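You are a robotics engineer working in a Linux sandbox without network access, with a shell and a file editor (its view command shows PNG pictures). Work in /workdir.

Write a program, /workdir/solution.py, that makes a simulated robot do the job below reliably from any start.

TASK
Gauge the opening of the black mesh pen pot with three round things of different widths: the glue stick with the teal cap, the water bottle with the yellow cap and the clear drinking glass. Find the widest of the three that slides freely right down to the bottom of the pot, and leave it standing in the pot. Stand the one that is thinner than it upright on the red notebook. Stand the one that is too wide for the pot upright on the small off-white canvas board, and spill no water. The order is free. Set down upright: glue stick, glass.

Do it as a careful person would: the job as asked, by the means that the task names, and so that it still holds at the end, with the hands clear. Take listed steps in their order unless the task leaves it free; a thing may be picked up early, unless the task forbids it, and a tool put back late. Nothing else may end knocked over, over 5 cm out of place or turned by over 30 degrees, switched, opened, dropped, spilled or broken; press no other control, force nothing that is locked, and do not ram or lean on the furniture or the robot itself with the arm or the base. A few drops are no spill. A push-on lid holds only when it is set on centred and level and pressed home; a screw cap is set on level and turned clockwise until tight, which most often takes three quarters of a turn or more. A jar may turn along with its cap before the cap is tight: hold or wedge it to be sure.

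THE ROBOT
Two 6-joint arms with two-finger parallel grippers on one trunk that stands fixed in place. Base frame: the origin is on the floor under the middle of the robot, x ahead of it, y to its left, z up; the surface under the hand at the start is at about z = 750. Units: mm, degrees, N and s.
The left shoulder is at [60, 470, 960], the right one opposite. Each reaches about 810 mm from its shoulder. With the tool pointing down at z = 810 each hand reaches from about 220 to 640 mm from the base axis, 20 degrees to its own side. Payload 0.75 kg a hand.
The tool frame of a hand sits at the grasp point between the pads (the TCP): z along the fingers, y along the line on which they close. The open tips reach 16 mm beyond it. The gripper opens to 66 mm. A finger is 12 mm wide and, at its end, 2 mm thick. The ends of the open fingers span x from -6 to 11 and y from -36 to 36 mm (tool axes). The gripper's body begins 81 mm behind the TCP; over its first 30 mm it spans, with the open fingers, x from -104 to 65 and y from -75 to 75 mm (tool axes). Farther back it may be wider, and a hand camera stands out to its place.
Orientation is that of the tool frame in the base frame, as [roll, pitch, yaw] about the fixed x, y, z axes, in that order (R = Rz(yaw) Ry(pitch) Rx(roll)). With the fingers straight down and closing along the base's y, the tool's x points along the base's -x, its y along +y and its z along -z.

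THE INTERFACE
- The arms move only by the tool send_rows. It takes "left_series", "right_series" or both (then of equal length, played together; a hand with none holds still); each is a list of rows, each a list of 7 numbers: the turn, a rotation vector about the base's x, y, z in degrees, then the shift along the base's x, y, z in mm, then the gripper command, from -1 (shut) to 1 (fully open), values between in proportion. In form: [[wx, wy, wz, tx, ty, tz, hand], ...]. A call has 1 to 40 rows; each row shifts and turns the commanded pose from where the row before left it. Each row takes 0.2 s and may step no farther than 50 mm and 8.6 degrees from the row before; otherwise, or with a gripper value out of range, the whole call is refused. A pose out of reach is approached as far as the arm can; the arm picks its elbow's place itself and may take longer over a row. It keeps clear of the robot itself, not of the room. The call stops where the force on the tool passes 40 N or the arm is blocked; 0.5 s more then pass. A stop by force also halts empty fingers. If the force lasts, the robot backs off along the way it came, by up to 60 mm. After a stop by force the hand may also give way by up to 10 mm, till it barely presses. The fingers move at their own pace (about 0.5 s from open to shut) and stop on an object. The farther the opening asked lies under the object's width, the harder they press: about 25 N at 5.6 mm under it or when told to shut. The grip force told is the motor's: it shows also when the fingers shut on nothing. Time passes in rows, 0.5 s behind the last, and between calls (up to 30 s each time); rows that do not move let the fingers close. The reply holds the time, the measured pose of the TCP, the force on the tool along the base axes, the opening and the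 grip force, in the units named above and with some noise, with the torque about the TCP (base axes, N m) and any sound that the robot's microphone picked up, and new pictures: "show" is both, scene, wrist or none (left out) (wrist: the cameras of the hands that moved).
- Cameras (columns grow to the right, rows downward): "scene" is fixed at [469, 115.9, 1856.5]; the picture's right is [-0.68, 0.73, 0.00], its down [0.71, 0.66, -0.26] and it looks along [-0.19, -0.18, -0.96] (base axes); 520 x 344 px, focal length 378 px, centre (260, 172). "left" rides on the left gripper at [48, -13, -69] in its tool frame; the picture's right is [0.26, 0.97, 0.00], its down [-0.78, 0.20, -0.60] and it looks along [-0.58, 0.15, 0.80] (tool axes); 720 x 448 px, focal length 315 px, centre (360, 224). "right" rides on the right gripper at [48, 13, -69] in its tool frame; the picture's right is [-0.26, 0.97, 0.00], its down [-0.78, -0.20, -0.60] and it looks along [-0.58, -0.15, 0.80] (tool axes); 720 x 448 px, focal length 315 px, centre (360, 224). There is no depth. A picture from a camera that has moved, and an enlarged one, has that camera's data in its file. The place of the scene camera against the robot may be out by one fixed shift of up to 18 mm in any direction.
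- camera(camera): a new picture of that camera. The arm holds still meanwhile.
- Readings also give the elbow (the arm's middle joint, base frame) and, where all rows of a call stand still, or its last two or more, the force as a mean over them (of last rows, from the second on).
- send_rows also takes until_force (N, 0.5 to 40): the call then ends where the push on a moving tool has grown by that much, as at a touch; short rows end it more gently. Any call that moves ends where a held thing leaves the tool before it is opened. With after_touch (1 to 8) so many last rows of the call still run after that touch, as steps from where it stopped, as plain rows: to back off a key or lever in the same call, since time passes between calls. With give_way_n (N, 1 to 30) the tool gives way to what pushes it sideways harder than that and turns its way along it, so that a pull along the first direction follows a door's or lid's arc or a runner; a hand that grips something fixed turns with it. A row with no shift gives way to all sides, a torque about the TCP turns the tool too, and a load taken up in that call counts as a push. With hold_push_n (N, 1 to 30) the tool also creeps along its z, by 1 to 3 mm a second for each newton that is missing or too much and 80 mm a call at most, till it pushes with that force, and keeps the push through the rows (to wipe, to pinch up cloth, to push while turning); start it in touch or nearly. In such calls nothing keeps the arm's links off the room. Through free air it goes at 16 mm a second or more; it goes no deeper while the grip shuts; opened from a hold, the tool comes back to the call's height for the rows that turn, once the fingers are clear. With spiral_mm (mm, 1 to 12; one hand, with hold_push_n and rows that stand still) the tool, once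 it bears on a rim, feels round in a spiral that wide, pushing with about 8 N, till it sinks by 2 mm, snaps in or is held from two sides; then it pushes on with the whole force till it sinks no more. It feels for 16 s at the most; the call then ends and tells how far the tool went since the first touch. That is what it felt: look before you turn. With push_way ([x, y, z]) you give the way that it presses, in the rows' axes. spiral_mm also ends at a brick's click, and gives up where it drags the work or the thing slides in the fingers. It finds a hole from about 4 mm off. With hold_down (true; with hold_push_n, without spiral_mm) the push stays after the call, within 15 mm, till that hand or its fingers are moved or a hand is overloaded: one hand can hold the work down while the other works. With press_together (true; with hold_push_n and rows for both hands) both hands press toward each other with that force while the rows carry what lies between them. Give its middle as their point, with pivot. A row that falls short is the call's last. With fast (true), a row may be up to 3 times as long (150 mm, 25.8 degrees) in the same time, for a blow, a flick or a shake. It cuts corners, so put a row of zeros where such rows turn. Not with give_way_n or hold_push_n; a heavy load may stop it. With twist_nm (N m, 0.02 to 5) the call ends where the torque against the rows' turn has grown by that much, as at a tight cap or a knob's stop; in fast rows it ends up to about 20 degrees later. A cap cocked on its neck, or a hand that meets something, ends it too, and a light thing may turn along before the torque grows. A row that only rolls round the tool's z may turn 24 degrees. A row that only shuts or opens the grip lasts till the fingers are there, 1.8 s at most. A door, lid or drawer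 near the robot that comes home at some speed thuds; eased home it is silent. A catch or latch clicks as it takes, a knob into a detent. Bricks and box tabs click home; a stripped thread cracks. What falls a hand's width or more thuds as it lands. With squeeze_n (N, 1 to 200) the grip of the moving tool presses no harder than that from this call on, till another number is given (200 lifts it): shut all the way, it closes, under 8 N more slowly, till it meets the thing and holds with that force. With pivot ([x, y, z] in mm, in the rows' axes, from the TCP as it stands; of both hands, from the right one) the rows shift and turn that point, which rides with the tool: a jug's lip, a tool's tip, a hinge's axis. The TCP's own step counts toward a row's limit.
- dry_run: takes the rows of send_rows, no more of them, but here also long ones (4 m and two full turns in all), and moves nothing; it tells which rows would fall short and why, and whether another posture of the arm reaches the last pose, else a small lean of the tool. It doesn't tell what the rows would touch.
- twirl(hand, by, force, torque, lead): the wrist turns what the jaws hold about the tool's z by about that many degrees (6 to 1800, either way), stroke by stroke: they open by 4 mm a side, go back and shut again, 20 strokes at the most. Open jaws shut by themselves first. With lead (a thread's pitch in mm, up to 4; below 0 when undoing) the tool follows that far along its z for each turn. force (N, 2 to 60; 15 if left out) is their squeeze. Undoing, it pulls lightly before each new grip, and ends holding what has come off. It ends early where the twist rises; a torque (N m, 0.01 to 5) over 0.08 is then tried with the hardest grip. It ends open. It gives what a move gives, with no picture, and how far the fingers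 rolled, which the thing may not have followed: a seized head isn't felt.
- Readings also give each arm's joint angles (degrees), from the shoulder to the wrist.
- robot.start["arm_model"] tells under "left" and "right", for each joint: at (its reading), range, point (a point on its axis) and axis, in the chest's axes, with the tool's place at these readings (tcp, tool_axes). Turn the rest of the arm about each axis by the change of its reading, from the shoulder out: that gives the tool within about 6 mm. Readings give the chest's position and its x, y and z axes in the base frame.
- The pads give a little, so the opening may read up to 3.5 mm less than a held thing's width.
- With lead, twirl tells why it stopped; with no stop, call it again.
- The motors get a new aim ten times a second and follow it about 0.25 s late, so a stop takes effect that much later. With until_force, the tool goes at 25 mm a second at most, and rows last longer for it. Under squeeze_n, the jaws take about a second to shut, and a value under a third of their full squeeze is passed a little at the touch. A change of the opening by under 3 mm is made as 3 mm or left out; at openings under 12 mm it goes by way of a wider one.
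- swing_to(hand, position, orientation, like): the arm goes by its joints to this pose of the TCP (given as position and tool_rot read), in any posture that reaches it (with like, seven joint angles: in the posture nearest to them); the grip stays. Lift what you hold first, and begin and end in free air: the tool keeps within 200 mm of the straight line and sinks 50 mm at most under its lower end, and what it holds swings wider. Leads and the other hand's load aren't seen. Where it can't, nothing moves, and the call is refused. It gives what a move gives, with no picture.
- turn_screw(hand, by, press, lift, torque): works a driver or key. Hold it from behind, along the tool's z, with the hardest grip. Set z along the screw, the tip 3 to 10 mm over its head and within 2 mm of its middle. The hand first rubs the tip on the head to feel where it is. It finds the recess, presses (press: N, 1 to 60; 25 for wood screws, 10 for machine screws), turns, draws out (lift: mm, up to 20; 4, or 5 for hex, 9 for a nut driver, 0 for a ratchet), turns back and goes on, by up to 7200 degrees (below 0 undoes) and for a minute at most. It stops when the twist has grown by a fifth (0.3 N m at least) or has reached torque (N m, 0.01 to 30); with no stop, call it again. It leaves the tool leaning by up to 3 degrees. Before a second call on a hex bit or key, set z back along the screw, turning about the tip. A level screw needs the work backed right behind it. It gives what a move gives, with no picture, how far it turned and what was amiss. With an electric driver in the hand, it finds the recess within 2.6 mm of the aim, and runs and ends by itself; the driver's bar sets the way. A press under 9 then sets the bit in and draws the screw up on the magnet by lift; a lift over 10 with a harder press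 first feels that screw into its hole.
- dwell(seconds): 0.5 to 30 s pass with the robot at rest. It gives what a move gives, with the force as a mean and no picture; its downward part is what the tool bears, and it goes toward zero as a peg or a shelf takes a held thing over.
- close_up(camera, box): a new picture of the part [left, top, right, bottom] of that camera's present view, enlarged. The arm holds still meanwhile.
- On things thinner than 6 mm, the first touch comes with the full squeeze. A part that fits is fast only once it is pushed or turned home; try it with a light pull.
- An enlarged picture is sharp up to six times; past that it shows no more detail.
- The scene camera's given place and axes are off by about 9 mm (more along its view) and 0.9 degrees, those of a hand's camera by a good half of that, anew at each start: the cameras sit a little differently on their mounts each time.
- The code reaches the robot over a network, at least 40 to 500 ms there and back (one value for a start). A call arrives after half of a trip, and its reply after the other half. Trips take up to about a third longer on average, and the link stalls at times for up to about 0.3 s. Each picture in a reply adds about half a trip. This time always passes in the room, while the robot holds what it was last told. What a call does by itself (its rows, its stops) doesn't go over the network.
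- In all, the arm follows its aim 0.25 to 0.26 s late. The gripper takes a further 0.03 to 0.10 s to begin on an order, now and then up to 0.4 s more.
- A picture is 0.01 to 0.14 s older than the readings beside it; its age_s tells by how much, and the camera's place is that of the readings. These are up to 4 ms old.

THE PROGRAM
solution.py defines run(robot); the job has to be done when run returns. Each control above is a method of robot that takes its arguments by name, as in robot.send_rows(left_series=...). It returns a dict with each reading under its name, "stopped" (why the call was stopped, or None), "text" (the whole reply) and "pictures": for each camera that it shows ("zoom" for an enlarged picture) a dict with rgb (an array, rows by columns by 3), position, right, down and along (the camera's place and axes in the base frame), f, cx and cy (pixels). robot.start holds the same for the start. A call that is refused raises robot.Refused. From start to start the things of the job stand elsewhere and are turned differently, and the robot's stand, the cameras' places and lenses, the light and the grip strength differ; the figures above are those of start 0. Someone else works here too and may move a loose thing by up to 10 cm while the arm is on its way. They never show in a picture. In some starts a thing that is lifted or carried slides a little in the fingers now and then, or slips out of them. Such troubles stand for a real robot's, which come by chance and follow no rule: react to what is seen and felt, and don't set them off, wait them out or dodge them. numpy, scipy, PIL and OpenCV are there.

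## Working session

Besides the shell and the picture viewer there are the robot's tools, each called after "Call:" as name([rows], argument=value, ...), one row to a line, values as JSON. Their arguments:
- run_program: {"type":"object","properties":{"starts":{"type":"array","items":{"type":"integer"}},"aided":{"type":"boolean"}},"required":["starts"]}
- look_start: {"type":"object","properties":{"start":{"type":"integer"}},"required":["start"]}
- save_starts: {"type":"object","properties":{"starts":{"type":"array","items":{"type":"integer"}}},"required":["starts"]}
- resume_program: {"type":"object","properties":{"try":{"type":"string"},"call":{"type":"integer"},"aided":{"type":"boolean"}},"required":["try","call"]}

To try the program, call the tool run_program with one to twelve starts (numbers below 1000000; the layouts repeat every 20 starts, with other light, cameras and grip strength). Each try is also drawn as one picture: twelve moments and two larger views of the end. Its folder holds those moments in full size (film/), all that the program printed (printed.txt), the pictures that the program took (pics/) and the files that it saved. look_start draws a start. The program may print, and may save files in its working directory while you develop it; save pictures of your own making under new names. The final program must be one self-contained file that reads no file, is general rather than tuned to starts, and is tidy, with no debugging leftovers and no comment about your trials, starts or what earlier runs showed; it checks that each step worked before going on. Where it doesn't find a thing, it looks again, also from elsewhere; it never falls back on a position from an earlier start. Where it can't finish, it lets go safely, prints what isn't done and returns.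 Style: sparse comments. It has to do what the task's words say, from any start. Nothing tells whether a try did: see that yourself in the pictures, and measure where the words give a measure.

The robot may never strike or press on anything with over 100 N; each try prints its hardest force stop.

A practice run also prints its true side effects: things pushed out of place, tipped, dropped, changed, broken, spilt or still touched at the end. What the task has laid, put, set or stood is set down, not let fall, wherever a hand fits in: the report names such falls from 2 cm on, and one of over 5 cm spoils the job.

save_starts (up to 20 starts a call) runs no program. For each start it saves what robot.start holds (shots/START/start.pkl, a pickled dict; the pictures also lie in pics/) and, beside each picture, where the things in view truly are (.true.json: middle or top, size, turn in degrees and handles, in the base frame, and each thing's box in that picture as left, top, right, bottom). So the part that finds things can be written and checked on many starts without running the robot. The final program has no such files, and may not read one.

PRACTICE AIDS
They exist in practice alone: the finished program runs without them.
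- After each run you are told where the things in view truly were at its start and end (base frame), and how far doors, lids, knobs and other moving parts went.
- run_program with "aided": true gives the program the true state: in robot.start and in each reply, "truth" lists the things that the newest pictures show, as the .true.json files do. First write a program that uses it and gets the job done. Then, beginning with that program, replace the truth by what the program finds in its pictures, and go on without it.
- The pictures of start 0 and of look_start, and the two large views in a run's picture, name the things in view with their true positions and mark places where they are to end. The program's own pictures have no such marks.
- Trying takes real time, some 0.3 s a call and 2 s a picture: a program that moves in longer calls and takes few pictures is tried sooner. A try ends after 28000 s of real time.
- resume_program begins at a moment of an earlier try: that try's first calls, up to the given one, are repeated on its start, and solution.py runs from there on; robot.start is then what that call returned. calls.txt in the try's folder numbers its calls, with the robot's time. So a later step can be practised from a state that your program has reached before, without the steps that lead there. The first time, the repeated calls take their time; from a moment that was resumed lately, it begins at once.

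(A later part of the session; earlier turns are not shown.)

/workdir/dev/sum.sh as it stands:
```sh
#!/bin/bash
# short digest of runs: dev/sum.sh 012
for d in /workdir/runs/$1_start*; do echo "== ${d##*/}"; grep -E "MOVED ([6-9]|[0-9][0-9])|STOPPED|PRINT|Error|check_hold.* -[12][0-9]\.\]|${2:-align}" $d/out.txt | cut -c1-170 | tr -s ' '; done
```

Call:
run_program(starts=[133,105,15,134,136,137,138,139], aided=true)

```text
start 133: the program ran to its end; ended at 554 s after 254 calls; force stops 0; side effects: none; picture: runs/029_start133/film.png
truly, at the start (base frame, mm): glue stick middle [377.0, 129.0, 798.0], turned -98.0 degrees; notebook middle [365.0, 348.0, 756.0], turned 67.0 degrees; water bottle middle [427.0, -131.0, 856.0], turned -20.0 degrees; pen pot middle [475.0, 61.0, 799.0], turned -18.0 degrees; brush water glass middle [326.0, -80.0, 796.0], turned -76.0 degrees; small canvas board middle [431.0, -445.0, 751.0], turned -161.0 degrees; lid middle [427.0, -131.0, 960.0], turned -20.0 degrees; clear ruler middle [615.0, -71.0, 764.0], turned 92.0 degrees; short yellow pencil middle [626.0, -51.0, 768.0], turned 71.0 degrees; white eraser middle [580.0, -305.0, 756.0], turned -65.0 degrees; drawing of the hut middle [655.0, -50.0, 763.0], its own corners [[760.0, -198.0, 763.0], [760.0, 99.0, 763.0], [550.0, 98.0, 763.0], [550.0, -199.0, 763.0]], 100% lying open; green writing pad middle [660.0, -52.0, 761.0], turned 93.0 degrees; lamp shade middle [684.0, -8.0, 1272.0], turned to -0.0 degrees (shut -50.0, open 50.0); blue lap board middle [668.0, -51.0, 755.0], turned 91.0 degrees
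truly, at the end (base frame, mm): glue stick middle [371.0, 351.0, 811.0], turned -72.0 degrees; notebook middle [365.0, 348.0, 756.0], turned 67.0 degrees; water bottle middle [477.0, 60.0, 860.0], turned -9.0 degrees; pen pot middle [475.0, 61.0, 799.0], turned -18.0 degrees; brush water glass middle [426.0, -442.0, 799.0], turned -125.0 degrees; small canvas board middle [431.0, -445.0, 751.0], turned -161.0 degrees; lid middle [477.0, 60.0, 964.0], turned -9.0 degrees; art brush middle [565.0, 350.0, 755.0], turned -91.0 degrees; white eraser middle [580.0, -305.0, 756.0], turned -65.0 degrees; green soft lead pencil middle [545.0, -450.0, 754.0], turned 86.0 degrees; art brush middle [605.0, 350.0, 755.0], turned -88.0 degrees
truly, parts that move: lamp shade turns from -50 (shut) to 50 (open) degrees: -0 at the start, -0 to -0 on the way, -0 at the end; watercolour box lid turns from 0 (shut) to 115 (open) degrees: 115 at the start, 115 to 115 on the way, 115 at the end; lamp arm turns from -25 (shut) to 45 (open) degrees: -0 at the start, -0 to -0 on the way, -0 at the end; shavings drawer slides from 0 (shut) to 50 (open) mm: 0 at the start, 0 to 0 on the way, 0 at the end

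start 105: the program ran to its end; ended at 663 s after 318 calls; force stops 0; side effects: none; picture: runs/029_start105/film.png
truly, at the start (base frame, mm): glue stick middle [480.0, 115.0, 798.0], turned -143.0 degrees; notebook middle [411.0, 309.0, 756.0], turned 33.0 degrees; water bottle middle [506.0, -165.0, 856.0], turned 49.0 degrees; pen pot middle [484.0, -3.0, 799.0], turned 170.0 degrees; brush water glass middle [393.0, -133.0, 796.0], turned 127.0 degrees; small canvas board middle [475.0, -334.0, 751.0], turned -6.0 degrees; lid middle [506.0, -165.0, 960.0], turned 49.0 degrees; white eraser middle [630.0, -355.0, 756.0], turned -65.0 degrees; clear ruler middle [665.0, -121.0, 764.0], turned 92.0 degrees; short yellow pencil middle [676.0, -101.0, 768.0], turned 71.0 degrees; drawing of the hut middle [705.0, -100.0, 763.0], its own corners [[810.0, -248.0, 763.0], [810.0, 49.0, 763.0], [600.0, 48.0, 763.0], [600.0, -249.0, 763.0]], 100% lying open; green soft lead pencil middle [595.0, -500.0, 754.0], turned 86.0 degrees; green writing pad middle [710.0, -102.0, 761.0], turned 93.0 degrees; art brush middle [615.0, 300.0, 755.0], turned -91.0 degrees; blue lap board middle [718.0, -101.0, 755.0], turned 91.0 degrees; lamp shade middle [734.0, -58.0, 1272.0], turned to -0.0 degrees (shut -50.0, open 50.0)
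truly, at the end (base frame, mm): glue stick middle [413.0, 308.0, 811.0], turned -128.0 degrees; notebook middle [411.0, 309.0, 756.0], turned 33.0 degrees; water bottle middle [487.0, -2.0, 860.0], turned 62.0 degrees; pen pot middle [486.0, -1.0, 799.0], turned 170.0 degrees; brush water glass middle [468.0, -334.0, 799.0], turned 91.0 degrees; small canvas board middle [474.0, -333.0, 751.0], turned -6.0 degrees; lid middle [487.0, -2.0, 964.0], turned 62.0 degrees; art brush middle [615.0, 300.0, 755.0], turned -91.0 degrees; white eraser middle [630.0, -355.0, 756.0], turned -65.0 degrees; art brush middle [655.0, 300.0, 755.0], turned -88.0 degrees; green soft lead pencil middle [595.0, -500.0, 754.0], turned 86.0 degrees
truly, parts that move: lamp shade turns from -50 (shut) to 50 (open) degrees: -0 at the start, -0 to -0 on the way, -0 at the end; watercolour box lid turns from 0 (shut) to 115 (open) degrees: 115 at the start, 115 to 115 on the way, 115 at the end
Looking again: the glass does not come to rest in its place

start 15: the program ran to its end; ended at 559 s after 249 calls; force stops 0; side effects: none; picture: runs/029_start15/film.png
truly, at the start (base frame, mm): glue stick middle [529.0, 125.0, 798.0], turned 124.0 degrees; notebook middle [441.0, 451.0, 756.0], turned 122.0 degrees; water bottle middle [425.0, -25.0, 856.0], turned -64.0 degrees; pen pot middle [371.0, 106.0, 799.0], turned -70.0 degrees; brush water glass middle [377.0, -164.0, 796.0], turned 104.0 degrees; small canvas board middle [459.0, -337.0, 751.0], turned 61.0 degrees; lid middle [425.0, -25.0, 960.0], turned -64.0 degrees; clear ruler middle [665.0, -21.0, 764.0], turned 92.0 degrees; white eraser middle [630.0, -255.0, 756.0], turned -65.0 degrees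; short yellow pencil middle [676.0, -1.0, 768.0], turned 71.0 degrees
truly, at the end (base frame, mm): glue stick middle [441.0, 451.0, 811.0], turned 154.0 degrees; notebook middle [441.0, 451.0, 756.0], turned 122.0 degrees; water bottle middle [372.0, 104.0, 860.0], turned -61.0 degrees; pen pot middle [371.0, 105.0, 799.0], turned -70.0 degrees; brush water glass middle [448.0, -335.0, 799.0], turned 80.0 degrees; small canvas board middle [457.0, -335.0, 751.0], turned 62.0 degrees; lid middle [372.0, 104.0, 964.0], turned -61.0 degrees; art brush middle [615.0, 400.0, 755.0], turned -91.0 degrees; green soft lead pencil middle [595.0, -400.0, 754.0], turned 86.0 degrees; white eraser middle [630.0, -255.0, 756.0], turned -65.0 degrees; art brush middle [655.0, 400.0, 755.0], turned -88.0 degrees
truly, parts that move: watercolour box lid turns from 0 (shut) to 115 (open) degrees: 115 at the start, 115 to 115 on the way, 115 at the end; shavings drawer slides from 0 (shut) to 50 (open) mm: 0 at the start, 0 to 0 on the way, 0 at the end; lamp shade turns from -50 (shut) to 50 (open) degrees: -0 at the start, -0 to -0 on the way, -0 at the end; lamp arm turns from -25 (shut) to 45 (open) degrees: -0 at the start, -0 to -0 on the way, -0 at the end; left table drawer slides from 0 (shut) to 320 (open) mm: 0 at the start, 0 to 0 on the way, 0 at the end

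start 134: the program ran to its end; ended at 612 s after 256 calls; force stops 0; side effects: none; picture: runs/029_start134/film.png
truly, at the start (base frame, mm): glue stick middle [350.0, 85.0, 798.0], turned 138.0 degrees; notebook middle [484.0, 283.0, 756.0], turned -92.0 degrees; water bottle middle [515.0, -156.0, 856.0], turned -178.0 degrees; pen pot middle [471.0, 27.0, 799.0], turned 15.0 degrees; brush water glass middle [428.0, -102.0, 796.0], turned -93.0 degrees; small canvas board middle [467.0, -439.0, 751.0], turned 126.0 degrees; lid middle [515.0, -156.0, 960.0], turned -178.0 degrees; white eraser middle [630.0, -305.0, 756.0], turned -65.0 degrees
truly, at the end (base frame, mm): glue stick middle [485.0, 276.0, 811.0], turned 167.0 degrees; notebook middle [484.0, 283.0, 756.0], turned -92.0 degrees; water bottle middle [471.0, 28.0, 860.0], turned -163.0 degrees; pen pot middle [471.0, 27.0, 799.0], turned 15.0 degrees; brush water glass middle [471.0, -437.0, 799.0], turned -129.0 degrees; small canvas board middle [467.0, -439.0, 751.0], turned 126.0 degrees; lid middle [471.0, 28.0, 964.0], turned -163.0 degrees; art brush middle [615.0, 350.0, 755.0], turned -91.0 degrees; green soft lead pencil middle [595.0, -450.0, 754.0], turned 86.0 degrees; white eraser middle [630.0, -305.0, 756.0], turned -65.0 degrees; art brush middle [655.0, 350.0, 755.0], turned -88.0 degrees
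truly, parts that move: lamp shade turns from -50 (shut) to 50 (open) degrees: -0 at the start, -0 to -0 on the way, -0 at the end; watercolour box lid turns from 0 (shut) to 115 (open) degrees: 115 at the start, 115 to 115 on the way, 115 at the end; lamp arm turns from -25 (shut) to 45 (open) degrees: -0 at the start, -0 to -0 on the way, -0 at the end

start 136: the program ran to its end; ended at 620 s after 276 calls; force stops 0; side effects: none; picture: runs/029_start136/film.png
truly, at the start (base frame, mm): glue stick middle [568.0, 78.0, 798.0], turned 70.0 degrees; notebook middle [402.0, 271.0, 756.0], turned -30.0 degrees; water bottle middle [422.0, -90.0, 856.0], turned 86.0 degrees; pen pot middle [413.0, 55.0, 799.0], turned -155.0 degrees; brush water glass middle [425.0, -279.0, 796.0], turned -11.0 degrees; small canvas board middle [396.0, -430.0, 751.0], turned -32.0 degrees; lid middle [422.0, -90.0, 960.0], turned 86.0 degrees; clear ruler middle [665.0, -121.0, 764.0], turned 92.0 degrees; short yellow pencil middle [676.0, -101.0, 768.0], turned 71.0 degrees; white eraser middle [630.0, -355.0, 756.0], turned -65.0 degrees; art brush middle [615.0, 300.0, 755.0], turned -91.0 degrees; drawing of the hut middle [705.0, -100.0, 763.0], its own corners [[810.0, -249.0, 763.0], [810.0, 48.0, 763.0], [600.0, 48.0, 763.0], [600.0, -249.0, 763.0]], 100% lying open; green writing pad middle [710.0, -103.0, 761.0], turned 93.0 degrees
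truly, at the end (base frame, mm): glue stick middle [401.0, 269.0, 811.0], turned 73.0 degrees; notebook middle [402.0, 271.0, 756.0], turned -30.0 degrees; water bottle middle [413.0, 55.0, 860.0], turned 98.0 degrees; pen pot middle [413.0, 55.0, 799.0], turned -155.0 degrees; brush water glass middle [394.0, -428.0, 799.0], turned -26.0 degrees; small canvas board middle [396.0, -430.0, 751.0], turned -32.0 degrees; lid middle [413.0, 55.0, 964.0], turned 98.0 degrees; art brush middle [615.0, 300.0, 755.0], turned -91.0 degrees; white eraser middle [630.0, -355.0, 756.0], turned -65.0 degrees; art brush middle [655.0, 300.0, 755.0], turned -88.0 degrees; green soft lead pencil middle [595.0, -500.0, 754.0], turned 86.0 degrees
truly, parts that move: lamp shade turns from -50 (shut) to 50 (open) degrees: -0 at the start, -0 to -0 on the way, -0 at the end; watercolour box lid turns from 0 (shut) to 115 (open) degrees: 115 at the start, 115 to 115 on the way, 115 at the end

start 137: the program ran to its end; ended at 624 s after 258 calls; force stops 0; side effects: none; picture: runs/029_start137/film.png
truly, at the start (base frame, mm): glue stick middle [333.0, 31.0, 798.0], turned -16.0 degrees; notebook middle [356.0, 333.0, 756.0], turned 19.0 degrees; water bottle middle [454.0, -52.0, 856.0], turned 43.0 degrees; pen pot middle [467.0, 112.0, 799.0], turned -62.0 degrees; brush water glass middle [317.0, -70.0, 796.0], turned -112.0 degrees; small canvas board middle [410.0, -349.0, 751.0], turned -172.0 degrees; lid middle [454.0, -52.0, 960.0], turned 43.0 degrees; clear ruler middle [615.0, -71.0, 764.0], turned 92.0 degrees; short yellow pencil middle [626.0, -51.0, 768.0], turned 71.0 degrees; white eraser middle [580.0, -305.0, 756.0], turned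 -65.0 degrees; art brush middle [565.0, 350.0, 755.0], turned -91.0 degrees; drawing of the hut middle [655.0, -50.0, 763.0], its own corners [[760.0, -198.0, 763.0], [760.0, 99.0, 763.0], [550.0, 98.0, 763.0], [550.0, -199.0, 763.0]], 100% lying open; green writing pad middle [660.0, -52.0, 761.0], turned 93.0 degrees; art brush middle [605.0, 350.0, 755.0], turned -88.0 degrees; blue lap board middle [668.0, -51.0, 755.0], turned 91.0 degrees
truly, at the end (base frame, mm): glue stick middle [360.0, 330.0, 811.0], turned 17.0 degrees; notebook middle [356.0, 333.0, 756.0], turned 19.0 degrees; water bottle middle [468.0, 112.0, 860.0], turned 56.0 degrees; pen pot middle [467.0, 113.0, 799.0], turned -62.0 degrees; brush water glass middle [407.0, -350.0, 799.0], turned -149.0 degrees; small canvas board middle [410.0, -349.0, 751.0], turned -172.0 degrees; lid middle [468.0, 112.0, 964.0], turned 56.0 degrees; art brush middle [565.0, 350.0, 755.0], turned -91.0 degrees; white eraser middle [580.0, -305.0, 756.0], turned -65.0 degrees; green soft lead pencil middle [545.0, -450.0, 754.0], turned 86.0 degrees; art brush middle [605.0, 350.0, 755.0], turned -88.0 degrees
truly, parts that move: watercolour box lid turns from 0 (shut) to 115 (open) degrees: 115 at the start, 115 to 115 on the way, 115 at the end; lamp switch slides from 0 (shut) to 3 (open) mm: -0 at the start, -0 to -0 on the way, -0 at the end; lamp shade turns from -50 (shut) to 50 (open) degrees: -0 at the start, -0 to -0 on the way, -0 at the end; lamp arm turns from -25 (shut) to 45 (open) degrees: -0 at the start, -0 to -0 on the way, -0 at the end

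start 138: the program ran to its end; ended at 718 s after 300 calls; force stops 0; side effects: none; picture: runs/029_start138/film.png
truly, at the start (base frame, mm): glue stick middle [372.0, 171.0, 798.0], turned -115.0 degrees; notebook middle [361.0, 439.0, 756.0], turned 12.0 degrees; water bottle middle [340.0, -35.0, 856.0], turned 20.0 degrees; pen pot middle [329.0, 76.0, 799.0], turned 162.0 degrees; brush water glass middle [417.0, -149.0, 796.0], turned -88.0 degrees; small canvas board middle [396.0, -344.0, 751.0], turned 153.0 degrees; lid middle [340.0, -35.0, 960.0], turned 20.0 degrees; clear ruler middle [565.0, -21.0, 764.0], turned 92.0 degrees; short yellow pencil middle [576.0, -1.0, 768.0], turned 71.0 degrees; white eraser middle [530.0, -255.0, 756.0], turned -65.0 degrees; drawing of the hut middle [605.0, 0.0, 763.0], its own corners [[710.0, -149.0, 763.0], [710.0, 148.0, 763.0], [500.0, 148.0, 763.0], [500.0, -149.0, 763.0]], 100% lying open; green writing pad middle [610.0, -2.0, 761.0], turned 93.0 degrees; lamp shade middle [634.0, 42.0, 1272.0], turned to -0.0 degrees (shut -50.0, open 50.0); blue lap board middle [618.0, -1.0, 755.0], turned 91.0 degrees; art brush middle [515.0, 400.0, 755.0], turned -91.0 degrees; art brush middle [555.0, 400.0, 755.0], turned -88.0 degrees
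truly, at the end (base frame, mm): glue stick middle [366.0, 441.0, 811.0], turned -78.0 degrees; notebook middle [361.0, 439.0, 756.0], turned 12.0 degrees; water bottle middle [328.0, 76.0, 860.0], turned 28.0 degrees; pen pot middle [329.0, 76.0, 799.0], turned 162.0 degrees; brush water glass middle [393.0, -340.0, 799.0], turned -110.0 degrees; small canvas board middle [396.0, -344.0, 751.0], turned 153.0 degrees; lid middle [328.0, 76.0, 964.0], turned 28.0 degrees; art brush middle [515.0, 400.0, 755.0], turned -91.0 degrees; green soft lead pencil middle [495.0, -400.0, 754.0], turned 86.0 degrees; white eraser middle [530.0, -255.0, 756.0], turned -65.0 degrees; art brush middle [555.0, 400.0, 755.0], turned -88.0 degrees; lamp shade middle [634.0, 42.0, 1272.0], turned to -0.0 degrees (shut -50.0, open 50.0); even-sided set square middle [633.0, -436.0, 751.0], turned -86.0 degrees; protractor middle [636.0, -303.0, 751.0], turned -98.0 degrees; long set square middle [549.0, -566.0, 751.0], turned -86.0 degrees; watercolour box middle [655.0, 385.0, 757.0], turned -90.0 degrees
truly, parts that move: lamp shade turns from -50 (shut) to 50 (open) degrees: -0 at the start, -0 to -0 on the way, -0 at the end; watercolour box lid turns from 0 (shut) to 115 (open) degrees: 115 at the start, 115 to 115 on the way, 115 at the end; lamp arm turns from -25 (shut) to 45 (open) degrees: -0 at the start, -0 to -0 on the way, -0 at the end
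Looking again: the glass and the pen pot are not both to be seen

start 139: the program ran to its end; ended at 467 s after 241 calls; force stops 0; side effects: none; picture: runs/029_start139/film.png
truly, at the start (base frame, mm): glue stick middle [353.0, 119.0, 798.0], turned -142.0 degrees; notebook middle [370.0, 269.0, 756.0], turned 71.0 degrees; water bottle middle [391.0, -114.0, 856.0], turned 177.0 degrees; pen pot middle [420.0, 33.0, 799.0], turned -178.0 degrees; brush water glass middle [462.0, -246.0, 796.0], turned -122.0 degrees; small canvas board middle [309.0, -319.0, 751.0], turned -102.0 degrees; lid middle [391.0, -114.0, 960.0], turned 177.0 degrees; clear ruler middle [615.0, -121.0, 764.0], turned 92.0 degrees; white eraser middle [580.0, -355.0, 756.0], turned -65.0 degrees; short yellow pencil middle [626.0, -101.0, 768.0], turned 71.0 degrees; art brush middle [565.0, 300.0, 755.0], turned -91.0 degrees; drawing of the hut middle [655.0, -100.0, 763.0], its own corners [[760.0, -249.0, 763.0], [760.0, 48.0, 763.0], [550.0, 48.0, 763.0], [550.0, -249.0, 763.0]], 100% lying open; green writing pad middle [660.0, -102.0, 761.0], turned 93.0 degrees; art brush middle [605.0, 300.0, 755.0], turned -88.0 degrees; lamp shade middle [684.0, -58.0, 1272.0], turned to -0.0 degrees (shut -50.0, open 50.0); blue lap board middle [668.0, -101.0, 755.0], turned 91.0 degrees
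truly, at the end (base frame, mm): glue stick middle [372.0, 273.0, 811.0], turned -124.0 degrees; notebook middle [370.0, 269.0, 756.0], turned 71.0 degrees; water bottle middle [421.0, 33.0, 860.0], turned -175.0 degrees; pen pot middle [420.0, 33.0, 799.0], turned -178.0 degrees; brush water glass middle [311.0, -321.0, 799.0], turned -124.0 degrees; small canvas board middle [309.0, -319.0, 751.0], turned -102.0 degrees; lid middle [421.0, 33.0, 964.0], turned -175.0 degrees; art brush middle [565.0, 300.0, 755.0], turned -91.0 degrees; white eraser middle [580.0, -355.0, 756.0], turned -65.0 degrees; art brush middle [605.0, 300.0, 755.0], turned -88.0 degrees; green soft lead pencil middle [545.0, -500.0, 754.0], turned 86.0 degrees; lamp shade middle [684.0, -58.0, 1272.0], turned to -0.0 degrees (shut -50.0, open 50.0)
truly, parts that move: lamp shade turns from -50 (shut) to 50 (open) degrees: -0 at the start, -0 to -0 on the way, -0 at the end; watercolour box lid turns from 0 (shut) to 115 (open) degrees: 115 at the start, 115 to 115 on the way, 115 at the end
```

```bash
cd /workdir; dev/sum.sh 029 "True o|relocate|TROUBLE" | grep -v "check_hold.*False"; head -8 runs/029_start138/out.txt | cut -c1-190 | tr -s ' '; grep -m1 -B60 "deliver TROUBLE" runs/029_start105/out.txt | grep -v disturbed | cut -c1-120 | tr -s ' ' | tail -42
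```

```text
== 029_start105
 448 c215 deliver TROUBLE the glass does not come to rest in its place
 448 c215 PRINT Looking again: the glass does not come to rest in its place
== 029_start133
== 029_start134
== 029_start136
 116 c44 check_hold right -> True o 4.2 foot [ 423.3 -285. 763.6] slid 12
 272 c117 relocate left (canvas board) -> False 
 286 c125 check_hold left -> True o 23.1 foot [565.7 79.7 770.4] slid 10
 353 c163 relocate left (canvas board) -> False 
== 029_start137
== 029_start138
 160 c59 gauge TROUBLE the glass and the pen pot are not both to be seen
 160 c59 PRINT Looking again: the glass and the pen pot are not both to be seen
== 029_start139
== 029_start15
 61 c28 locate -> stick [374.2 173.9 750.5] ottle [343.7 -32.9 750.3] glass [ 420.3 -147.1 750. ] n pot None ebook [363. 444. 750.] board [ 399. -340. 750.]
 TRUE stick [372 171 750 0] book [361 439 750 0] bottle [340 -35 750 0] pot [329 76 750 0] glass [ 417 -149 750 0] board [ 396 -344 750 0]
 160 c59 locate -> stick [374.2 173.9 750.5] ottle [343.7 -32.9 750.3] glass [ 420.3 -147.1 750. ] n pot None ebook [363. 444. 750.] board [ 399. -340. 750.]
 TRUE stick [372 171 750 0] book [361 439 750 0] bottle [340 -35 750 0] pot [329 76 750 0] glass [ 417 -149 750 0] board [ 396 -344 750 0]
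 160 c59 gauge TROUBLE the glass and the pen pot are not both to be seen
 160 c59 PRINT Looking again: the glass and the pen pot are not both to be seen
 232 c89 locate -> stick [374.3 173.9 750.1] ottle [343.2 -33.3 749.8] glass [ 420.2 -146.2 750. ] n pot [331.1 79.8 750. ] ebook [363. 444. 750.] board [ 399. -340. 750.]
 TRUE stick [372 171 750 0] book [361 439 750 0] bottle [340 -35 750 0] pot [329 76 750 0] glass [ 417 -149 750 0] board [ 396 -344 750 0]
 300 c136 ~ bottle [487 -1 761 3] 
 302 c137 ~ bottle [487 -1 757 2] 
 304 c138 ~ bottle [490 1 754 2] 
 304 c138 ~ pot [486 -2 750 0] MOVED 2
 306 c139 ~ bottle [488 1 753 2] 
 312 c143 lower right [480.3 -4. 754. ] -> 3.3 
 314 c144 ~ bottle [487 -2 754 0] 
 318 c145 release right -> 
 318 c145 deliver plan(water bottle 30 right cost 0.0 > pen pot) -> 
 334 c149 flip right -> 
 389 c178 locate -> stick [408. 306.9 761.8] ottle [483.8 -2.3 754.4] glass [ 389.2 -134.1 750. ] n pot [481. -0.1
 TRUE stick [412 308 763 1] book [411 309 750 0] bottle [487 -2 754 0] pot [486 -2 750 0] glass [ 393 -133 
 389 c178 choose (glass) 0 -> plan(glass 34 right cost 1.5 > canvas board) 
 403 c182 confirm right glass -> [ 393.2 -133.1 750. ] [4. 1. 1.]0.39
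 406 c185 confirm right glass -> [ 394.2 -133.1 750. ] [1. 0. 2.]0.36
 409 c186 settle -> err [-1.3 -1.5 -0.2] 0.6 calls 0
 411 c187 ~ glass [ 396 -133 750 1] MOVED 3
 411 c188 pick glass right grasp -> 
 414 c189 ~ glass [ 397 -134 768 1] 
 414 c190 check_hold right -> False o 3.5 foot [ 394.5 -136.4 769. ] slid 0
 419 c192 ~ glass [ 419 -199 756 5] 
 419 c193 check_hold right -> False o 3.5 foot [ 419.8 -200.7 773.1] slid 5
 423 c195 ~ glass [ 447 -261 753 0] 
 423 c196 check_hold right -> False o 2.8 foot [ 448.6 -263.3 779.6] slid 0
 428 c198 ~ glass [ 474 -329 753 1] 
 428 c199 check_hold right -> False o 2.8 foot [ 476.7 -332.2 779.2] slid -2
 428 c200 carry right [ 475. -336. 776.] ( ) -> True 
 431 c201 ~ glass [ 475 -331 752 3] 
 432 c202 lower right [ 475. -336. 753.] -> 25.4 
 433 c203 ~ glass [ 473 -336 752 1] 
 433 c204 check_hold right -> False o 2.8 foot [ 475.9 -339. 778.6] slid 0
 433 c205 carry right [ 475. -336. 776.] ( ) -> True 
 437 c207 lower right [ 475. -336. 753.] -> 25.4 
 437 c207 carry right [ 475. -336. 776.] ( ) -> True 
 440 c209 lower right [ 475. -336. 753.] -> 25.4 
 440 c209 carry right [ 475. -336. 776.] ( ) -> True 
 442 c211 lower right [ 475. -336. 753.] -> 25.3 
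 442 c211 carry right [ 475. -336. 776.] ( ) -> True 
 445 c213 lower right [ 475. -336. 753.] -> 25.3 
 445 c213 carry right [ 475. -336. 776.] ( ) -> True 
 448 c215 lower right [ 475. -336. 753.] -> 25.2 
 448 c215 deliver TROUBLE the glass does not come to rest in its place
```

```bash
cd /workdir && ls && wc -l src/*.py dev/*.py && pgrep -af mix.py; echo ---; cat /tmp/mix1.txt | tail -30; echo ---; cat /tmp/mix2.txt | tail -30
```

```text
camerr.py
dev
pics
runs
shots
solution.py
src
start0
tab.py
v
   100 src/a_head.py
   147 src/b_arm.py
   201 src/c_map.py
   238 src/d_find.py
   222 src/e_cell.py
   350 src/f_job.py
    22 dev/e1.py
    11 dev/e2.py
    28 dev/e3.py
    36 dev/e3b.py
    14 dev/e4.py
    55 dev/e5.py
    23 dev/e6.py
    29 dev/fitm.py
    31 dev/kin.py
    82 dev/log.py
    18 dev/mix.py
    43 dev/off.py
    82 dev/sfm.py
    54 dev/sim.py
     7 dev/t1.py
    14 dev/t10.py
    12 dev/t11.py
    32 dev/t12.py
    29 dev/t13.py
    10 dev/t14.py
     7 dev/t15.py
    36 dev/t16.py
     9 dev/t17.py
     7 dev/t18.py
    12 dev/t19.py
    13 dev/t2.py
     7 dev/t20.py
    23 dev/t21.py
    17 dev/t22.py
    10 dev/t23.py
    22 dev/t24.py
    28 dev/t25.py
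    14 dev/t26.py
    15 dev/t27.py
    11 dev/t28.py
    12 dev/t29.py
    23 dev/t3.py
     7 dev/t30.py
    15 dev/t31.py
    20 dev/t32.py
    14 dev/t33.py
    21 dev/t4.py
    12 dev/t5.py
    17 dev/t6.py
    14 dev/t7.py
    14 dev/t8.py
    14 dev/t9.py
     4 dev/v1.py
    11 dev/v2.py
     4 dev/v3.py
  2323 total
---
17 ottle/r-21[>360,-60] stick/l33 glass/r35 ottle/l32 least 26 travel/watch/water bottle hi 34 88s
   stick[384 108] notebook[411 310] bottle[ 431 -115] pot[471 128] glass[ 337 -247] board[ 440 -434]
---
151 ottle/r-20[>340,80] glass/r35 ottle/l32 stick/l14 least 20 carry/stand/glue stick hi 34 287s
   stick[452  39] notebook[323 401] bottle[ 484 -179] pot[456 155] glass[341 -79] board[ 381 -415]
153 ottle/r-21[>340,60] ottle/l32 glass/r35 stick/l12 least 13 carry/stand/glue stick hi 74 168s
   stick[428  41] notebook[422 338] bottle[ 499 -125] pot[416 171] glass[286 -71] board[ 335 -435]
161 ottle/r-27[>400,-20] stick/l30 ottle/l32 glass/r34 least 17 carry/stand/water bottle hi 34 86s
   stick[505 104] notebook[447 340] bottle[ 521 -123] pot[369 183] glass[ 435 -104] board[ 461 -426]
```

```bash
cd /workdir && cat src/a_head.py src/b_arm.py src/c_map.py
```

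```text
"""Gauge the pen pot: bottle into the pot, glue stick onto the notebook, glass onto the canvas board.

The hand cameras first map the desk, which also calibrates both arms. Units: mm, degrees, N.
"""
from collections import namedtuple
from contextlib import suppress
from functools import cached_property
from itertools import combinations, product

import cv2
import numpy as np
from scipy import ndimage, optimize
from scipy.sparse import csgraph
from scipy.spatial import distance
from scipy.spatial.transform import Rotation

DESK = 750.0
UP = np.array([0.0, 0.0, 1.0])
JAWS = 66.0
WALL = 3.0
AREA = np.array([[215, -600], [690, 600]])
SIDES = {"left": 1, "right": -1}


class Trouble(Exception):
    """A step did not work."""


def rot(vector):
    return cv2.Rodrigues(np.radians(np.asarray(vector, float)))[0]


def rotvec(matrix):
    return Rotation.from_matrix(matrix).as_rotvec(degrees=True)


def norm(v):
    return np.linalg.norm(v, axis=-1)


def unit(v):
    return v / np.maximum(norm(v), 1e-9)[..., None]


def within(point, area):
    return np.all((point[:2] > area[0]) & (point[:2] < area[1]))


def around(point, reach):
    return np.array([point[:2] - reach, point[:2] + reach])


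def at(xy, z):
    return np.array([xy[0], xy[1], z], float)


def heading(azimuth):
    return np.array([np.cos(np.radians(azimuth)), np.sin(np.radians(azimuth))])


def bearing(v):
    return np.degrees(np.arctan2(v[1], v[0]))


def turn_between(a, b, axis):
    a, b = a - axis * (a @ axis), b - axis * (b @ axis)
    return np.degrees(np.arctan2(np.cross(a, b) @ axis, a @ b))


def tool(azimuth, tilt=0.0):
    """Fingers down, then raised by tilt toward the azimuth; the jaws close across it."""
    return rot([0, 0, azimuth]) @ rot([0, -tilt, 0]) @ np.diag([-1.0, 1.0, -1.0])


def between(a, b, share):
    return a[0] + share * (b[0] - a[0]), rot(share * rotvec(b[1] @ a[1].T)) @ a[1]


def span(a, b):
    """Distance between two poses, with a degree of turn counted as 5 mm."""
    return max(norm(a[0] - b[0]), 5 * norm(rotvec(a[1] @ b[1].T)))


def skew(v):
    return np.cross(np.eye(3), v[..., None, :])


def blur(image, sigma):
    return cv2.GaussianBlur(image, (0, 0), sigma)


def lattice(across, low, high):
    return np.array(list(product(range(-across, across + 1), range(-across, across + 1), range(low, high + 1))), float)


def grid(low, high, pitch, z):
    x, y = np.meshgrid(np.arange(low[0], high[0], pitch), np.arange(low[1], high[1], pitch), indexing="ij")
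    return np.dstack([x, y, np.full(x.shape, float(z))])


class Arm:
    """Kinematics of one arm, with the errors between its readings and its true pose."""

    JOINTS = [0, 1, 3, 4, 5, 6]
    # Joint offsets, sag of shoulder, elbow and wrist, base shift, camera turn, camera shift.
    SPREAD = np.array([0.8, 0.4, 0.4, 2.5, 2, 2.5] + [0.2, 0.2, 0.4] + [0.4] * 3 + [0.5] * 3 + [7.0] * 3)
    SLACK = np.array([0.1, 1.0, 0.5, 0.15, 0.15, 0.15])
    FINGER = np.array([[2, 2, 10, 6], [2, 4, -4, 10], [3, 8, -22, 15], [3, 14, -45, 21], [3, 17, -68, 26]])
    BODY = np.array([[x, y, -98, 20] for x in (-86, -53, -20, 14, 47) for y in (-57, -28, 0, 28, 57)]
                    + [[0, y, -135, 45] for y in (-30, 30)] + [[0, 0, -170, 45]])

    def __init__(self, side, start):
        model = start["arm_model"][side]
        chest, origin = np.array(start["chest axes"]).T, np.array(start["chest position"])
        self.side, self.sign = side, SIDES[side]
        self.range = np.array(model["range"])[self.JOINTS]
        self.points = np.array(model["point"])[self.JOINTS] @ chest.T + origin
        self.axes = unit(np.array(model["axis"])[self.JOINTS] @ chest.T)
        self.tcp = chest @ model["tcp"] + origin
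        self.frame = Rotation.from_matrix(chest @ np.array(model["tool_axes"]).T).as_matrix()
        self.tcp, self.frame, self.points, self.axes = self.chain(-np.array(model["at"])[self.JOINTS])
        self.shoulder = self.points[1]
        self.error = np.zeros(len(self.SPREAD))
        self.grip, self.load, self.slack = 1.0, None, np.zeros(6)
        self.read(start)
        p, R = self.chain(self.q)[:2]
        picture = start["pictures"][side]
        self.mount = R.T @ (picture["position"] - p), R.T @ camera_axes(picture)
        self.tint = np.ones(3)
        self.tint = View(picture, self, []).finger_tint()

    def read(self, reply):
        self.opening, self.force = reply[self.side + "_opening"], reply[self.side + "_force"]
        q = np.array(reply[self.side + "_joint angles"])[self.JOINTS]
        p, _, points, axes = self.chain(q)
        J = np.radians(np.cross(axes, p - points)).T
        self.q = q + J.T @ np.linalg.solve(J @ J.T + 9 * np.eye(3), reply[self.side + "_position"] - p)

    def chain(self, q):
        R, t, points, axes = np.eye(3), np.zeros(3), [], []
        for point, axis, angle in zip(self.points, self.axes, q):
            points.append(R @ point + t)
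            axes.append(R @ axis)
            R = R @ rot(axis * angle)
            t = points[-1] - R @ point
        return R @ self.tcp + t, R @ self.frame, np.array(points), np.array(axes)

    def offsets(self, q, error):
        p, _, points, axes = self.chain(q)
        lever = -np.cross(axes, (p + points[4]) / 2 - points)[:, 2]
        offsets = error[:6].copy()
        offsets[[1, 2, 4]] += error[6:9] * lever[[1, 2, 4]] / [400, 300, 100]
        return offsets

    def pose(self, q=None, error=None):
        q = self.q if q is None else q
        error = self.error if error is None else error
        p, R = self.chain(q + self.offsets(q, error))[:2]
        return p + error[9:12], R

    def lens(self, error=None):
        error = self.error if error is None else error
        return self.mount[0] + error[15:18], rot(error[12:15]) @ self.mount[1]

    def camera(self, q=None, error=None):
        p, R = self.pose(q, error)
        place, axes = self.lens(error)
        return p + R @ place, R @ axes

    def solve(self, p, R, bend=1, spare=10):
        """Joint readings for a true pose, with the wrist bent down (1) or up (-1); None if too near a limit."""
        shoulder, elbow, wrist = self.points[[1, 2, 4]]
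        a = self.axes
        goal = p - self.error[9:12] + R @ self.frame.T @ (wrist - self.tcp) - shoulder
        upper, fore = elbow - shoulder, wrist - elbow
        cosine = (goal @ goal - upper @ upper - fore @ fore) / (2 * norm(upper) * norm(fore))
        if abs(cosine) > 0.985 - 0.005 * spare:
            return None
        q = np.zeros(6)
        q[0] = turn_between(np.cross(a[1], UP), goal, a[0])
        q[2] = np.degrees(np.arccos(cosine)) - turn_between(upper, fore, a[2])
        q[1] = turn_between(upper + rot(a[2] * q[2]) @ fore, rot(-a[0] * q[0]) @ goal, a[1])
        rest = (rot(a[0] * q[0]) @ rot(a[1] * q[1]) @ rot(a[2] * q[2])).T @ R @ self.frame.T
        hinge = bend * unit(np.cross(a[3], rest @ a[5] * np.sign(a[3] @ a[5])))
        q[3] = turn_between(a[4], hinge, a[3])
        q[4] = turn_between(a[5], rest @ a[5], hinge)
        q[5] = turn_between(a[4], (rot(a[3] * q[3]) @ rot(a[4] * q[4])).T @ rest @ a[4], a[5])
        q -= self.offsets(q, self.error)
        inside = np.all((q > self.range[:, 0] + 1 + spare) & (q < self.range[:, 1] - 1 - spare))
        return q if inside and bend * q[4] > 10 + spare else None

    def line(self, a, b):
        """Joint readings along the straight way between two poses; None if the arm cannot follow it."""
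        shares = np.linspace(0, 1, int(span(a, b) / 25) + 2)
        path = [self.solve(*between(a, b, share), self.bend, 0) for share in shares]
        if any(q is None for q in path) or abs(np.diff(path, axis=0)).max() > 25:
            return None
        return path

    def rows(self, path, step):
        """Rows along a path of joint readings; they ease in and out and take up the joints' slack."""
        poses = [self.chain(q)[:2] for q in path]
        marks = np.cumsum([0] + [span(a, b) + 1e-6 for a, b in zip(poses, poses[1:])])
        share = np.linspace(0, 1, int(1.6 * marks[-1] / step) + 3)
        joints = np.array([np.interp(marks[-1] * (1 - np.cos(np.pi * share)) / 2, marks, column)
                           for column in np.transpose(path)]).T
        aims = [joints[0] + self.slack]
        for i, q in enumerate(joints):
            ahead = joints[min(i + 5, len(joints) - 1)] - joints[max(i - 1, 0)]
            wanted = np.where(abs(ahead) > 0.15, np.sign(ahead) * self.SLACK, self.slack)
            rate = 0.5 if i else 2.5
            self.slack = self.slack + np.clip(wanted - self.slack, -rate, rate)
            aims.append(q + self.slack)
        poses = [self.chain(q)[:2] for q in aims]
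        return [[float(x) for x in (*rotvec(B @ A.T), *(b - a), self.grip)]
                for (a, A), (b, B) in zip(poses, poses[1:])] + self.still(1)

    def still(self, count):
        return [[0.0] * 6 + [float(self.grip)]] * count

    @property
    def bend(self):
        return 1 if self.q[4] > 0 else -1

    @property
    def has_hold(self):
        low, high = self.load.thing.held
        return low < self.opening < high

    @property
    def hanging(self):
        """The foot of what the hand holds."""
        p, R = self.pose()
        return p + R @ self.load.foot

    def holding(self, foot, R):
        return foot - R @ self.load.foot, R

    def balls(self, q, opening=None):
        """Middles and radii of balls that cover the hand and the arm."""
        p, R, points, _ = self.chain(q + self.offsets(q, self.error))
        fingers = [self.FINGER * [1, side, 1, 1] + [0, side * (opening or self.opening) / 2, 0, 0] for side in (1, -1)]
        hand = np.vstack([*fingers, self.BODY, [48, -13 * self.sign, -72, 30]])
        links = [np.c_[np.linspace(points[i], points[j], 6), np.full(6, 50)] for i, j in ((1, 2), (2, 4))]
        return np.vstack([np.c_[hand[:, :3] @ R.T + p, hand[:, 3]], *links])


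def camera_axes(picture):
    return Rotation.from_matrix(np.c_[picture["right"], picture["down"], picture["along"]]).as_matrix()


class View:
    """A hand camera's picture and the best known pose of that camera."""

    FINGER = np.array([[x, y, z] for z, xs, ys in ((18, (-7, 8), (-1, 4)), (-55, (-26, 33), (-1, 34)))
                       for x in xs for y in ys], float)

    def __init__(self, picture, arm, balls):
        self.rgb, self.f = np.clip(picture["rgb"] / arm.tint + 0.5, 0, 255).astype(np.uint8), picture["f"]
        self.centre = np.array([picture["cx"], picture["cy"]]) - 0.5
        self.arm, self.q, self.opening, self.balls = arm, arm.q.copy(), arm.opening, balls
        self.P, self.R = arm.camera()

    def project(self, X):
        local = (X - self.P) @ self.R
        return self.f * local[..., :2] / np.maximum(local[..., 2:], 1.0) + self.centre

    def cast(self, uv, z):
        ray = np.concatenate([(uv - self.centre) / self.f, np.ones(uv.shape[:-1] + (1,))], -1) @ self.R.T
        return self.P + ray * ((z - self.P[2]) / np.minimum(ray[..., 2:], -0.05))

    def sample(self, image, X):
        uv = self.project(X).astype(np.float32)
        flat = uv.reshape(-1, uv.shape[-2], 2)
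        return cv2.remap(image, flat, None, cv2.INTER_LINEAR).reshape(uv.shape[:-1] + image.shape[2:])

    @cached_property
    def clear(self):
        """1 where neither the hand's own fingers nor the other arm hide the room."""
        place, axes = self.arm.lens()
        mask = np.ones(self.rgb.shape[:2], np.uint8)
        for side in (1, -1):
            local = ((self.FINGER + [0, self.opening / 2, 0]) * [1, side, 1] - place) @ axes
            uv = self.f * local[:, :2] / np.maximum(local[:, 2:], 3.0) + self.centre
            cv2.fillConvexPoly(mask, cv2.convexHull(uv.astype(np.int32)), 0)
        for ball in self.balls:
            toward = self.P - ball[:3]
            if -toward @ self.R[:, 2] > ball[3] + 20:
                mask[self.silhouette(circle(ball[:3], ball[3] + 12, unit(toward)))] = 0
        return cv2.erode(mask, np.ones((5, 5)), borderValue=0).astype(np.float32)

    def finger_tint(self):
        """The colour cast, as the grey fingers show it."""
        pixels = self.rgb[cv2.dilate(self.clear, np.ones((25, 25))) == 0].astype(float)
        colour = pixels[pixels.sum(1) <= np.percentile(pixels.sum(1), 70)].mean(0) + 1
        return np.clip(colour / colour.mean(), 0.8, 1.25)

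    def silhouette(self, points):
        hull = cv2.convexHull(np.clip(self.project(points), -5000, 5000).astype(np.int32))
        return cv2.fillConvexPoly(np.zeros(self.rgb.shape[:2], np.uint8), hull, 1) > 0

    @cached_property
    def shade(self):
        grey = cv2.cvtColor(self.rgb, cv2.COLOR_RGB2GRAY).astype(np.float32)
        return np.log(blur(grey, 0.6) + 12)

    @cached_property
    def detail(self):
        return blur(self.shade, 0.8) - blur(self.shade, 3)

    @cached_property
    def features(self):
        """Pixels, descriptors and sizes of the desk's features, found in a view from straight above."""
        pitch = np.clip((self.P[2] - DESK) / 300, 0.9, 1.3)
        X = grid((150, -750), (900, 750), pitch, DESK)
        near = (norm(X - self.P) < 3 * (self.P[2] - DESK)) & ((X - self.P) @ self.R[:, 2] > 50)
        inside = self.sample(np.ones_like(self.shade), X) * near
        plan = self.sample(self.shade, X) * near
        detail = (plan - inside * blur(plan, 14) / np.maximum(blur(inside, 14), 1e-3))
        image = (128 + 110 * np.tanh(4 * detail)).astype(np.uint8)
        sift = cv2.SIFT_create(4000, contrastThreshold=0.015)
        keys = sift.detect(image, cv2.erode((inside > 0.99).astype(np.uint8), np.ones((9, 9))))
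        keys = list({k.pt: cv2.KeyPoint(*k.pt, k.size, 0, k.response, k.octave) for k in keys}.values())
        if len(keys) < 12:
            return np.zeros((0, 2)), np.zeros((0, 128), np.float32), np.zeros(0)
        keys, words = sift.compute(image, keys)
        spots = X[0, 0] + pitch * np.array([(k.pt[1] - 0.25, k.pt[0] - 0.25, 0) for k in keys])
        sizes = pitch * np.array([k.size for k in keys])
        return self.project(spots), np.sqrt(words / np.maximum(words.sum(1, keepdims=True), 1)), sizes


def match(a, b):
    """Pairs of features that show the same spot of the desk in two views."""
    (ua, wa, sa), (ub, wb, sb) = a.features, b.features
    if min(len(ua), len(ub)) < 12:
        return []
    xa, xb = a.cast(ua, DESK)[:, :2], b.cast(ub, DESK)[:, :2]
    likeness = wa @ wb.T * (distance.cdist(xa, xb) < 110)
    i, j = np.arange(len(ua)), likeness.argmax(1)
    best, mutual = likeness[i, j], likeness.argmax(0)[j] == i
    likeness[i, j] = 0
    good = mutual & (best > 0.85) & (1 - best < 0.7 * (1 - likeness.max(1)))
    good &= (abs(np.log(sa / sb[j])) < 0.4) & (norm(ua - ub[j]) > 3)
    i, j = i[good], j[good]
    if len(i) < 15:
        return []
    inliers = cv2.findHomography(xa[i], xb[j], cv2.RANSAC, 3.0)[1]
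    if inliers is None or inliers.sum() < 15:
        return []
    return np.c_[i, j][inliers.ravel() > 0]


def reprojection(X, P, R, f, seen):
    """Pixel errors, with their derivatives by the camera's pose and by the points."""
    offset = X - P
    local = np.einsum("nji,nj->ni", R, offset)
    depth = np.maximum(local[:, 2:], 20.0)
    D = np.concatenate([np.eye(2) * np.ones((len(X), 1, 1)), -(local[:, :2] / depth)[..., None]], 2)
    by_point = D * (f / depth)[..., None] @ R.transpose(0, 2, 1)
    by_pose = np.concatenate([np.radians(by_point @ skew(offset)), -by_point], 2)
    return f * local[:, :2] / depth - seen, by_pose, by_point


def pose_gap(a, b):
    return np.r_[rotvec(a[1] @ b[1].T), a[0] - b[0]]


class DeskMap:
    """Feature points of the desk, adjusted together with the views and the arms' errors."""

    PLAY = np.array([0.2] * 3 + [0.8] * 3)

    def __init__(self, views, arms):
        self.views, self.arms = views, arms
        tracks = self.tracks()
        if len(tracks) < 80:
            raise Trouble("the cameras see too little of the desk")
        self.owner = np.array([k for k, track in enumerate(tracks) for _ in track])
        self.seer = np.array([v for track in tracks for v, _ in track])
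        self.uv = np.array([views[v].features[0][i] for track in tracks for v, i in track])
        self.X = np.array([np.mean([views[v].cast(views[v].features[0][i], DESK) for v, i in track], 0)
                           for track in tracks])
        for step in range(25):
            self.adjust(max(1.0, 30 * 0.7 ** step))

    def tracks(self):
        parent = {}

        def root(x):
            while parent.setdefault(x, x) != x:
                x = parent[x]
            return x

        for a, view in enumerate(self.views):
            for b in range(a):
                for i, j in match(view, self.views[b]):
                    parent[root((a, i))] = root((b, j))
        groups = {}
        for x in list(parent):
            groups.setdefault(root(x), []).append(x)
        return [g for g in groups.values() if len({v for v, _ in g}) == len(g) > 2]

    def adjust(self, scale):
        views, seer, owner = self.views, self.seer, self.owner
        n, m, k = len(views), len(self.X), len(Arm.SPREAD)
        P, R, centre = (np.array([getattr(v, name) for v in views])[seer] for name in ("P", "R", "centre"))
        f = np.array([[v.f] for v in views])[seer]
        miss, by_pose, by_point = reprojection(self.X[owner], P, R, f, self.uv - centre)
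        weight = (4 / (1 + (norm(miss) / scale) ** 2))[:, None, None]
        pose_t, point_t = weight * by_pose.transpose(0, 2, 1), weight * by_point.transpose(0, 2, 1)
        B, b = np.tile(np.eye(3) * 1e-4, (m, 1, 1)), np.zeros((m, 3))
        np.add.at(B, owner, point_t @ by_point)
        np.add.at(b, owner, -(point_t @ miss[..., None])[..., 0])
        height = self.X[:, 2] - DESK
        flat = 0.25 / (1 + (height / max(1.5, scale)) ** 2) ** 2
        B[:, 2, 2] += flat
        b[:, 2] -= flat * height
        W = np.zeros((n, m, 6, 3))
        W[seer, owner] = pose_t @ by_point
        inverse = np.linalg.inv(B)
        Y, W = (x.transpose(0, 2, 1, 3).reshape(6 * n, 3 * m) for x in (W @ inverse, W))
        H, g = np.zeros((6 * n + 2 * k,) * 2), np.zeros(6 * n + 2 * k)
        H[:6 * n, :6 * n], g[:6 * n] = -Y @ W.T, -Y @ b.ravel()
        slots = {arm: slice(6 * n + k * i, 6 * n + k * (i + 1)) for i, arm in enumerate(self.arms)}
        for i, view in enumerate(views):
            own, mine, arm = slice(6 * i, 6 * i + 6), seer == i, view.arm
            H[own, own] += (pose_t[mine] @ by_pose[mine]).sum(0)
            g[own] -= (pose_t[mine] @ miss[mine][..., None]).sum(0)[:, 0]
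            model = arm.camera(view.q)
            J = np.zeros((6, len(g)))
            J[:, own] = np.eye(6)
            J[:, slots[arm]] = -10 * np.array(
                [pose_gap(arm.camera(view.q, arm.error + 0.1 * e), model) for e in np.eye(k)]).T
            J, gap = J / self.PLAY[:, None], pose_gap((view.P, view.R), model) / self.PLAY
            trust = 1 / (1 + gap @ gap / 16)
            H += trust * J.T @ J
            g -= trust * J.T @ gap
        for arm, slot in slots.items():
            H[slot, slot] += np.diag(Arm.SPREAD ** -2)
            g[slot] -= arm.error / Arm.SPREAD ** 2
        step = np.linalg.solve(H, g)
        self.X += (inverse @ (b - (W.T @ step[:6 * n]).reshape(m, 3))[..., None])[..., 0]
        for view, change in zip(views, step[:6 * n].reshape(n, 6)):
            view.P, view.R = view.P + change[3:], rot(change[:3]) @ view.R
        for arm, slot in slots.items():
            arm.error = arm.error + step[slot]
```

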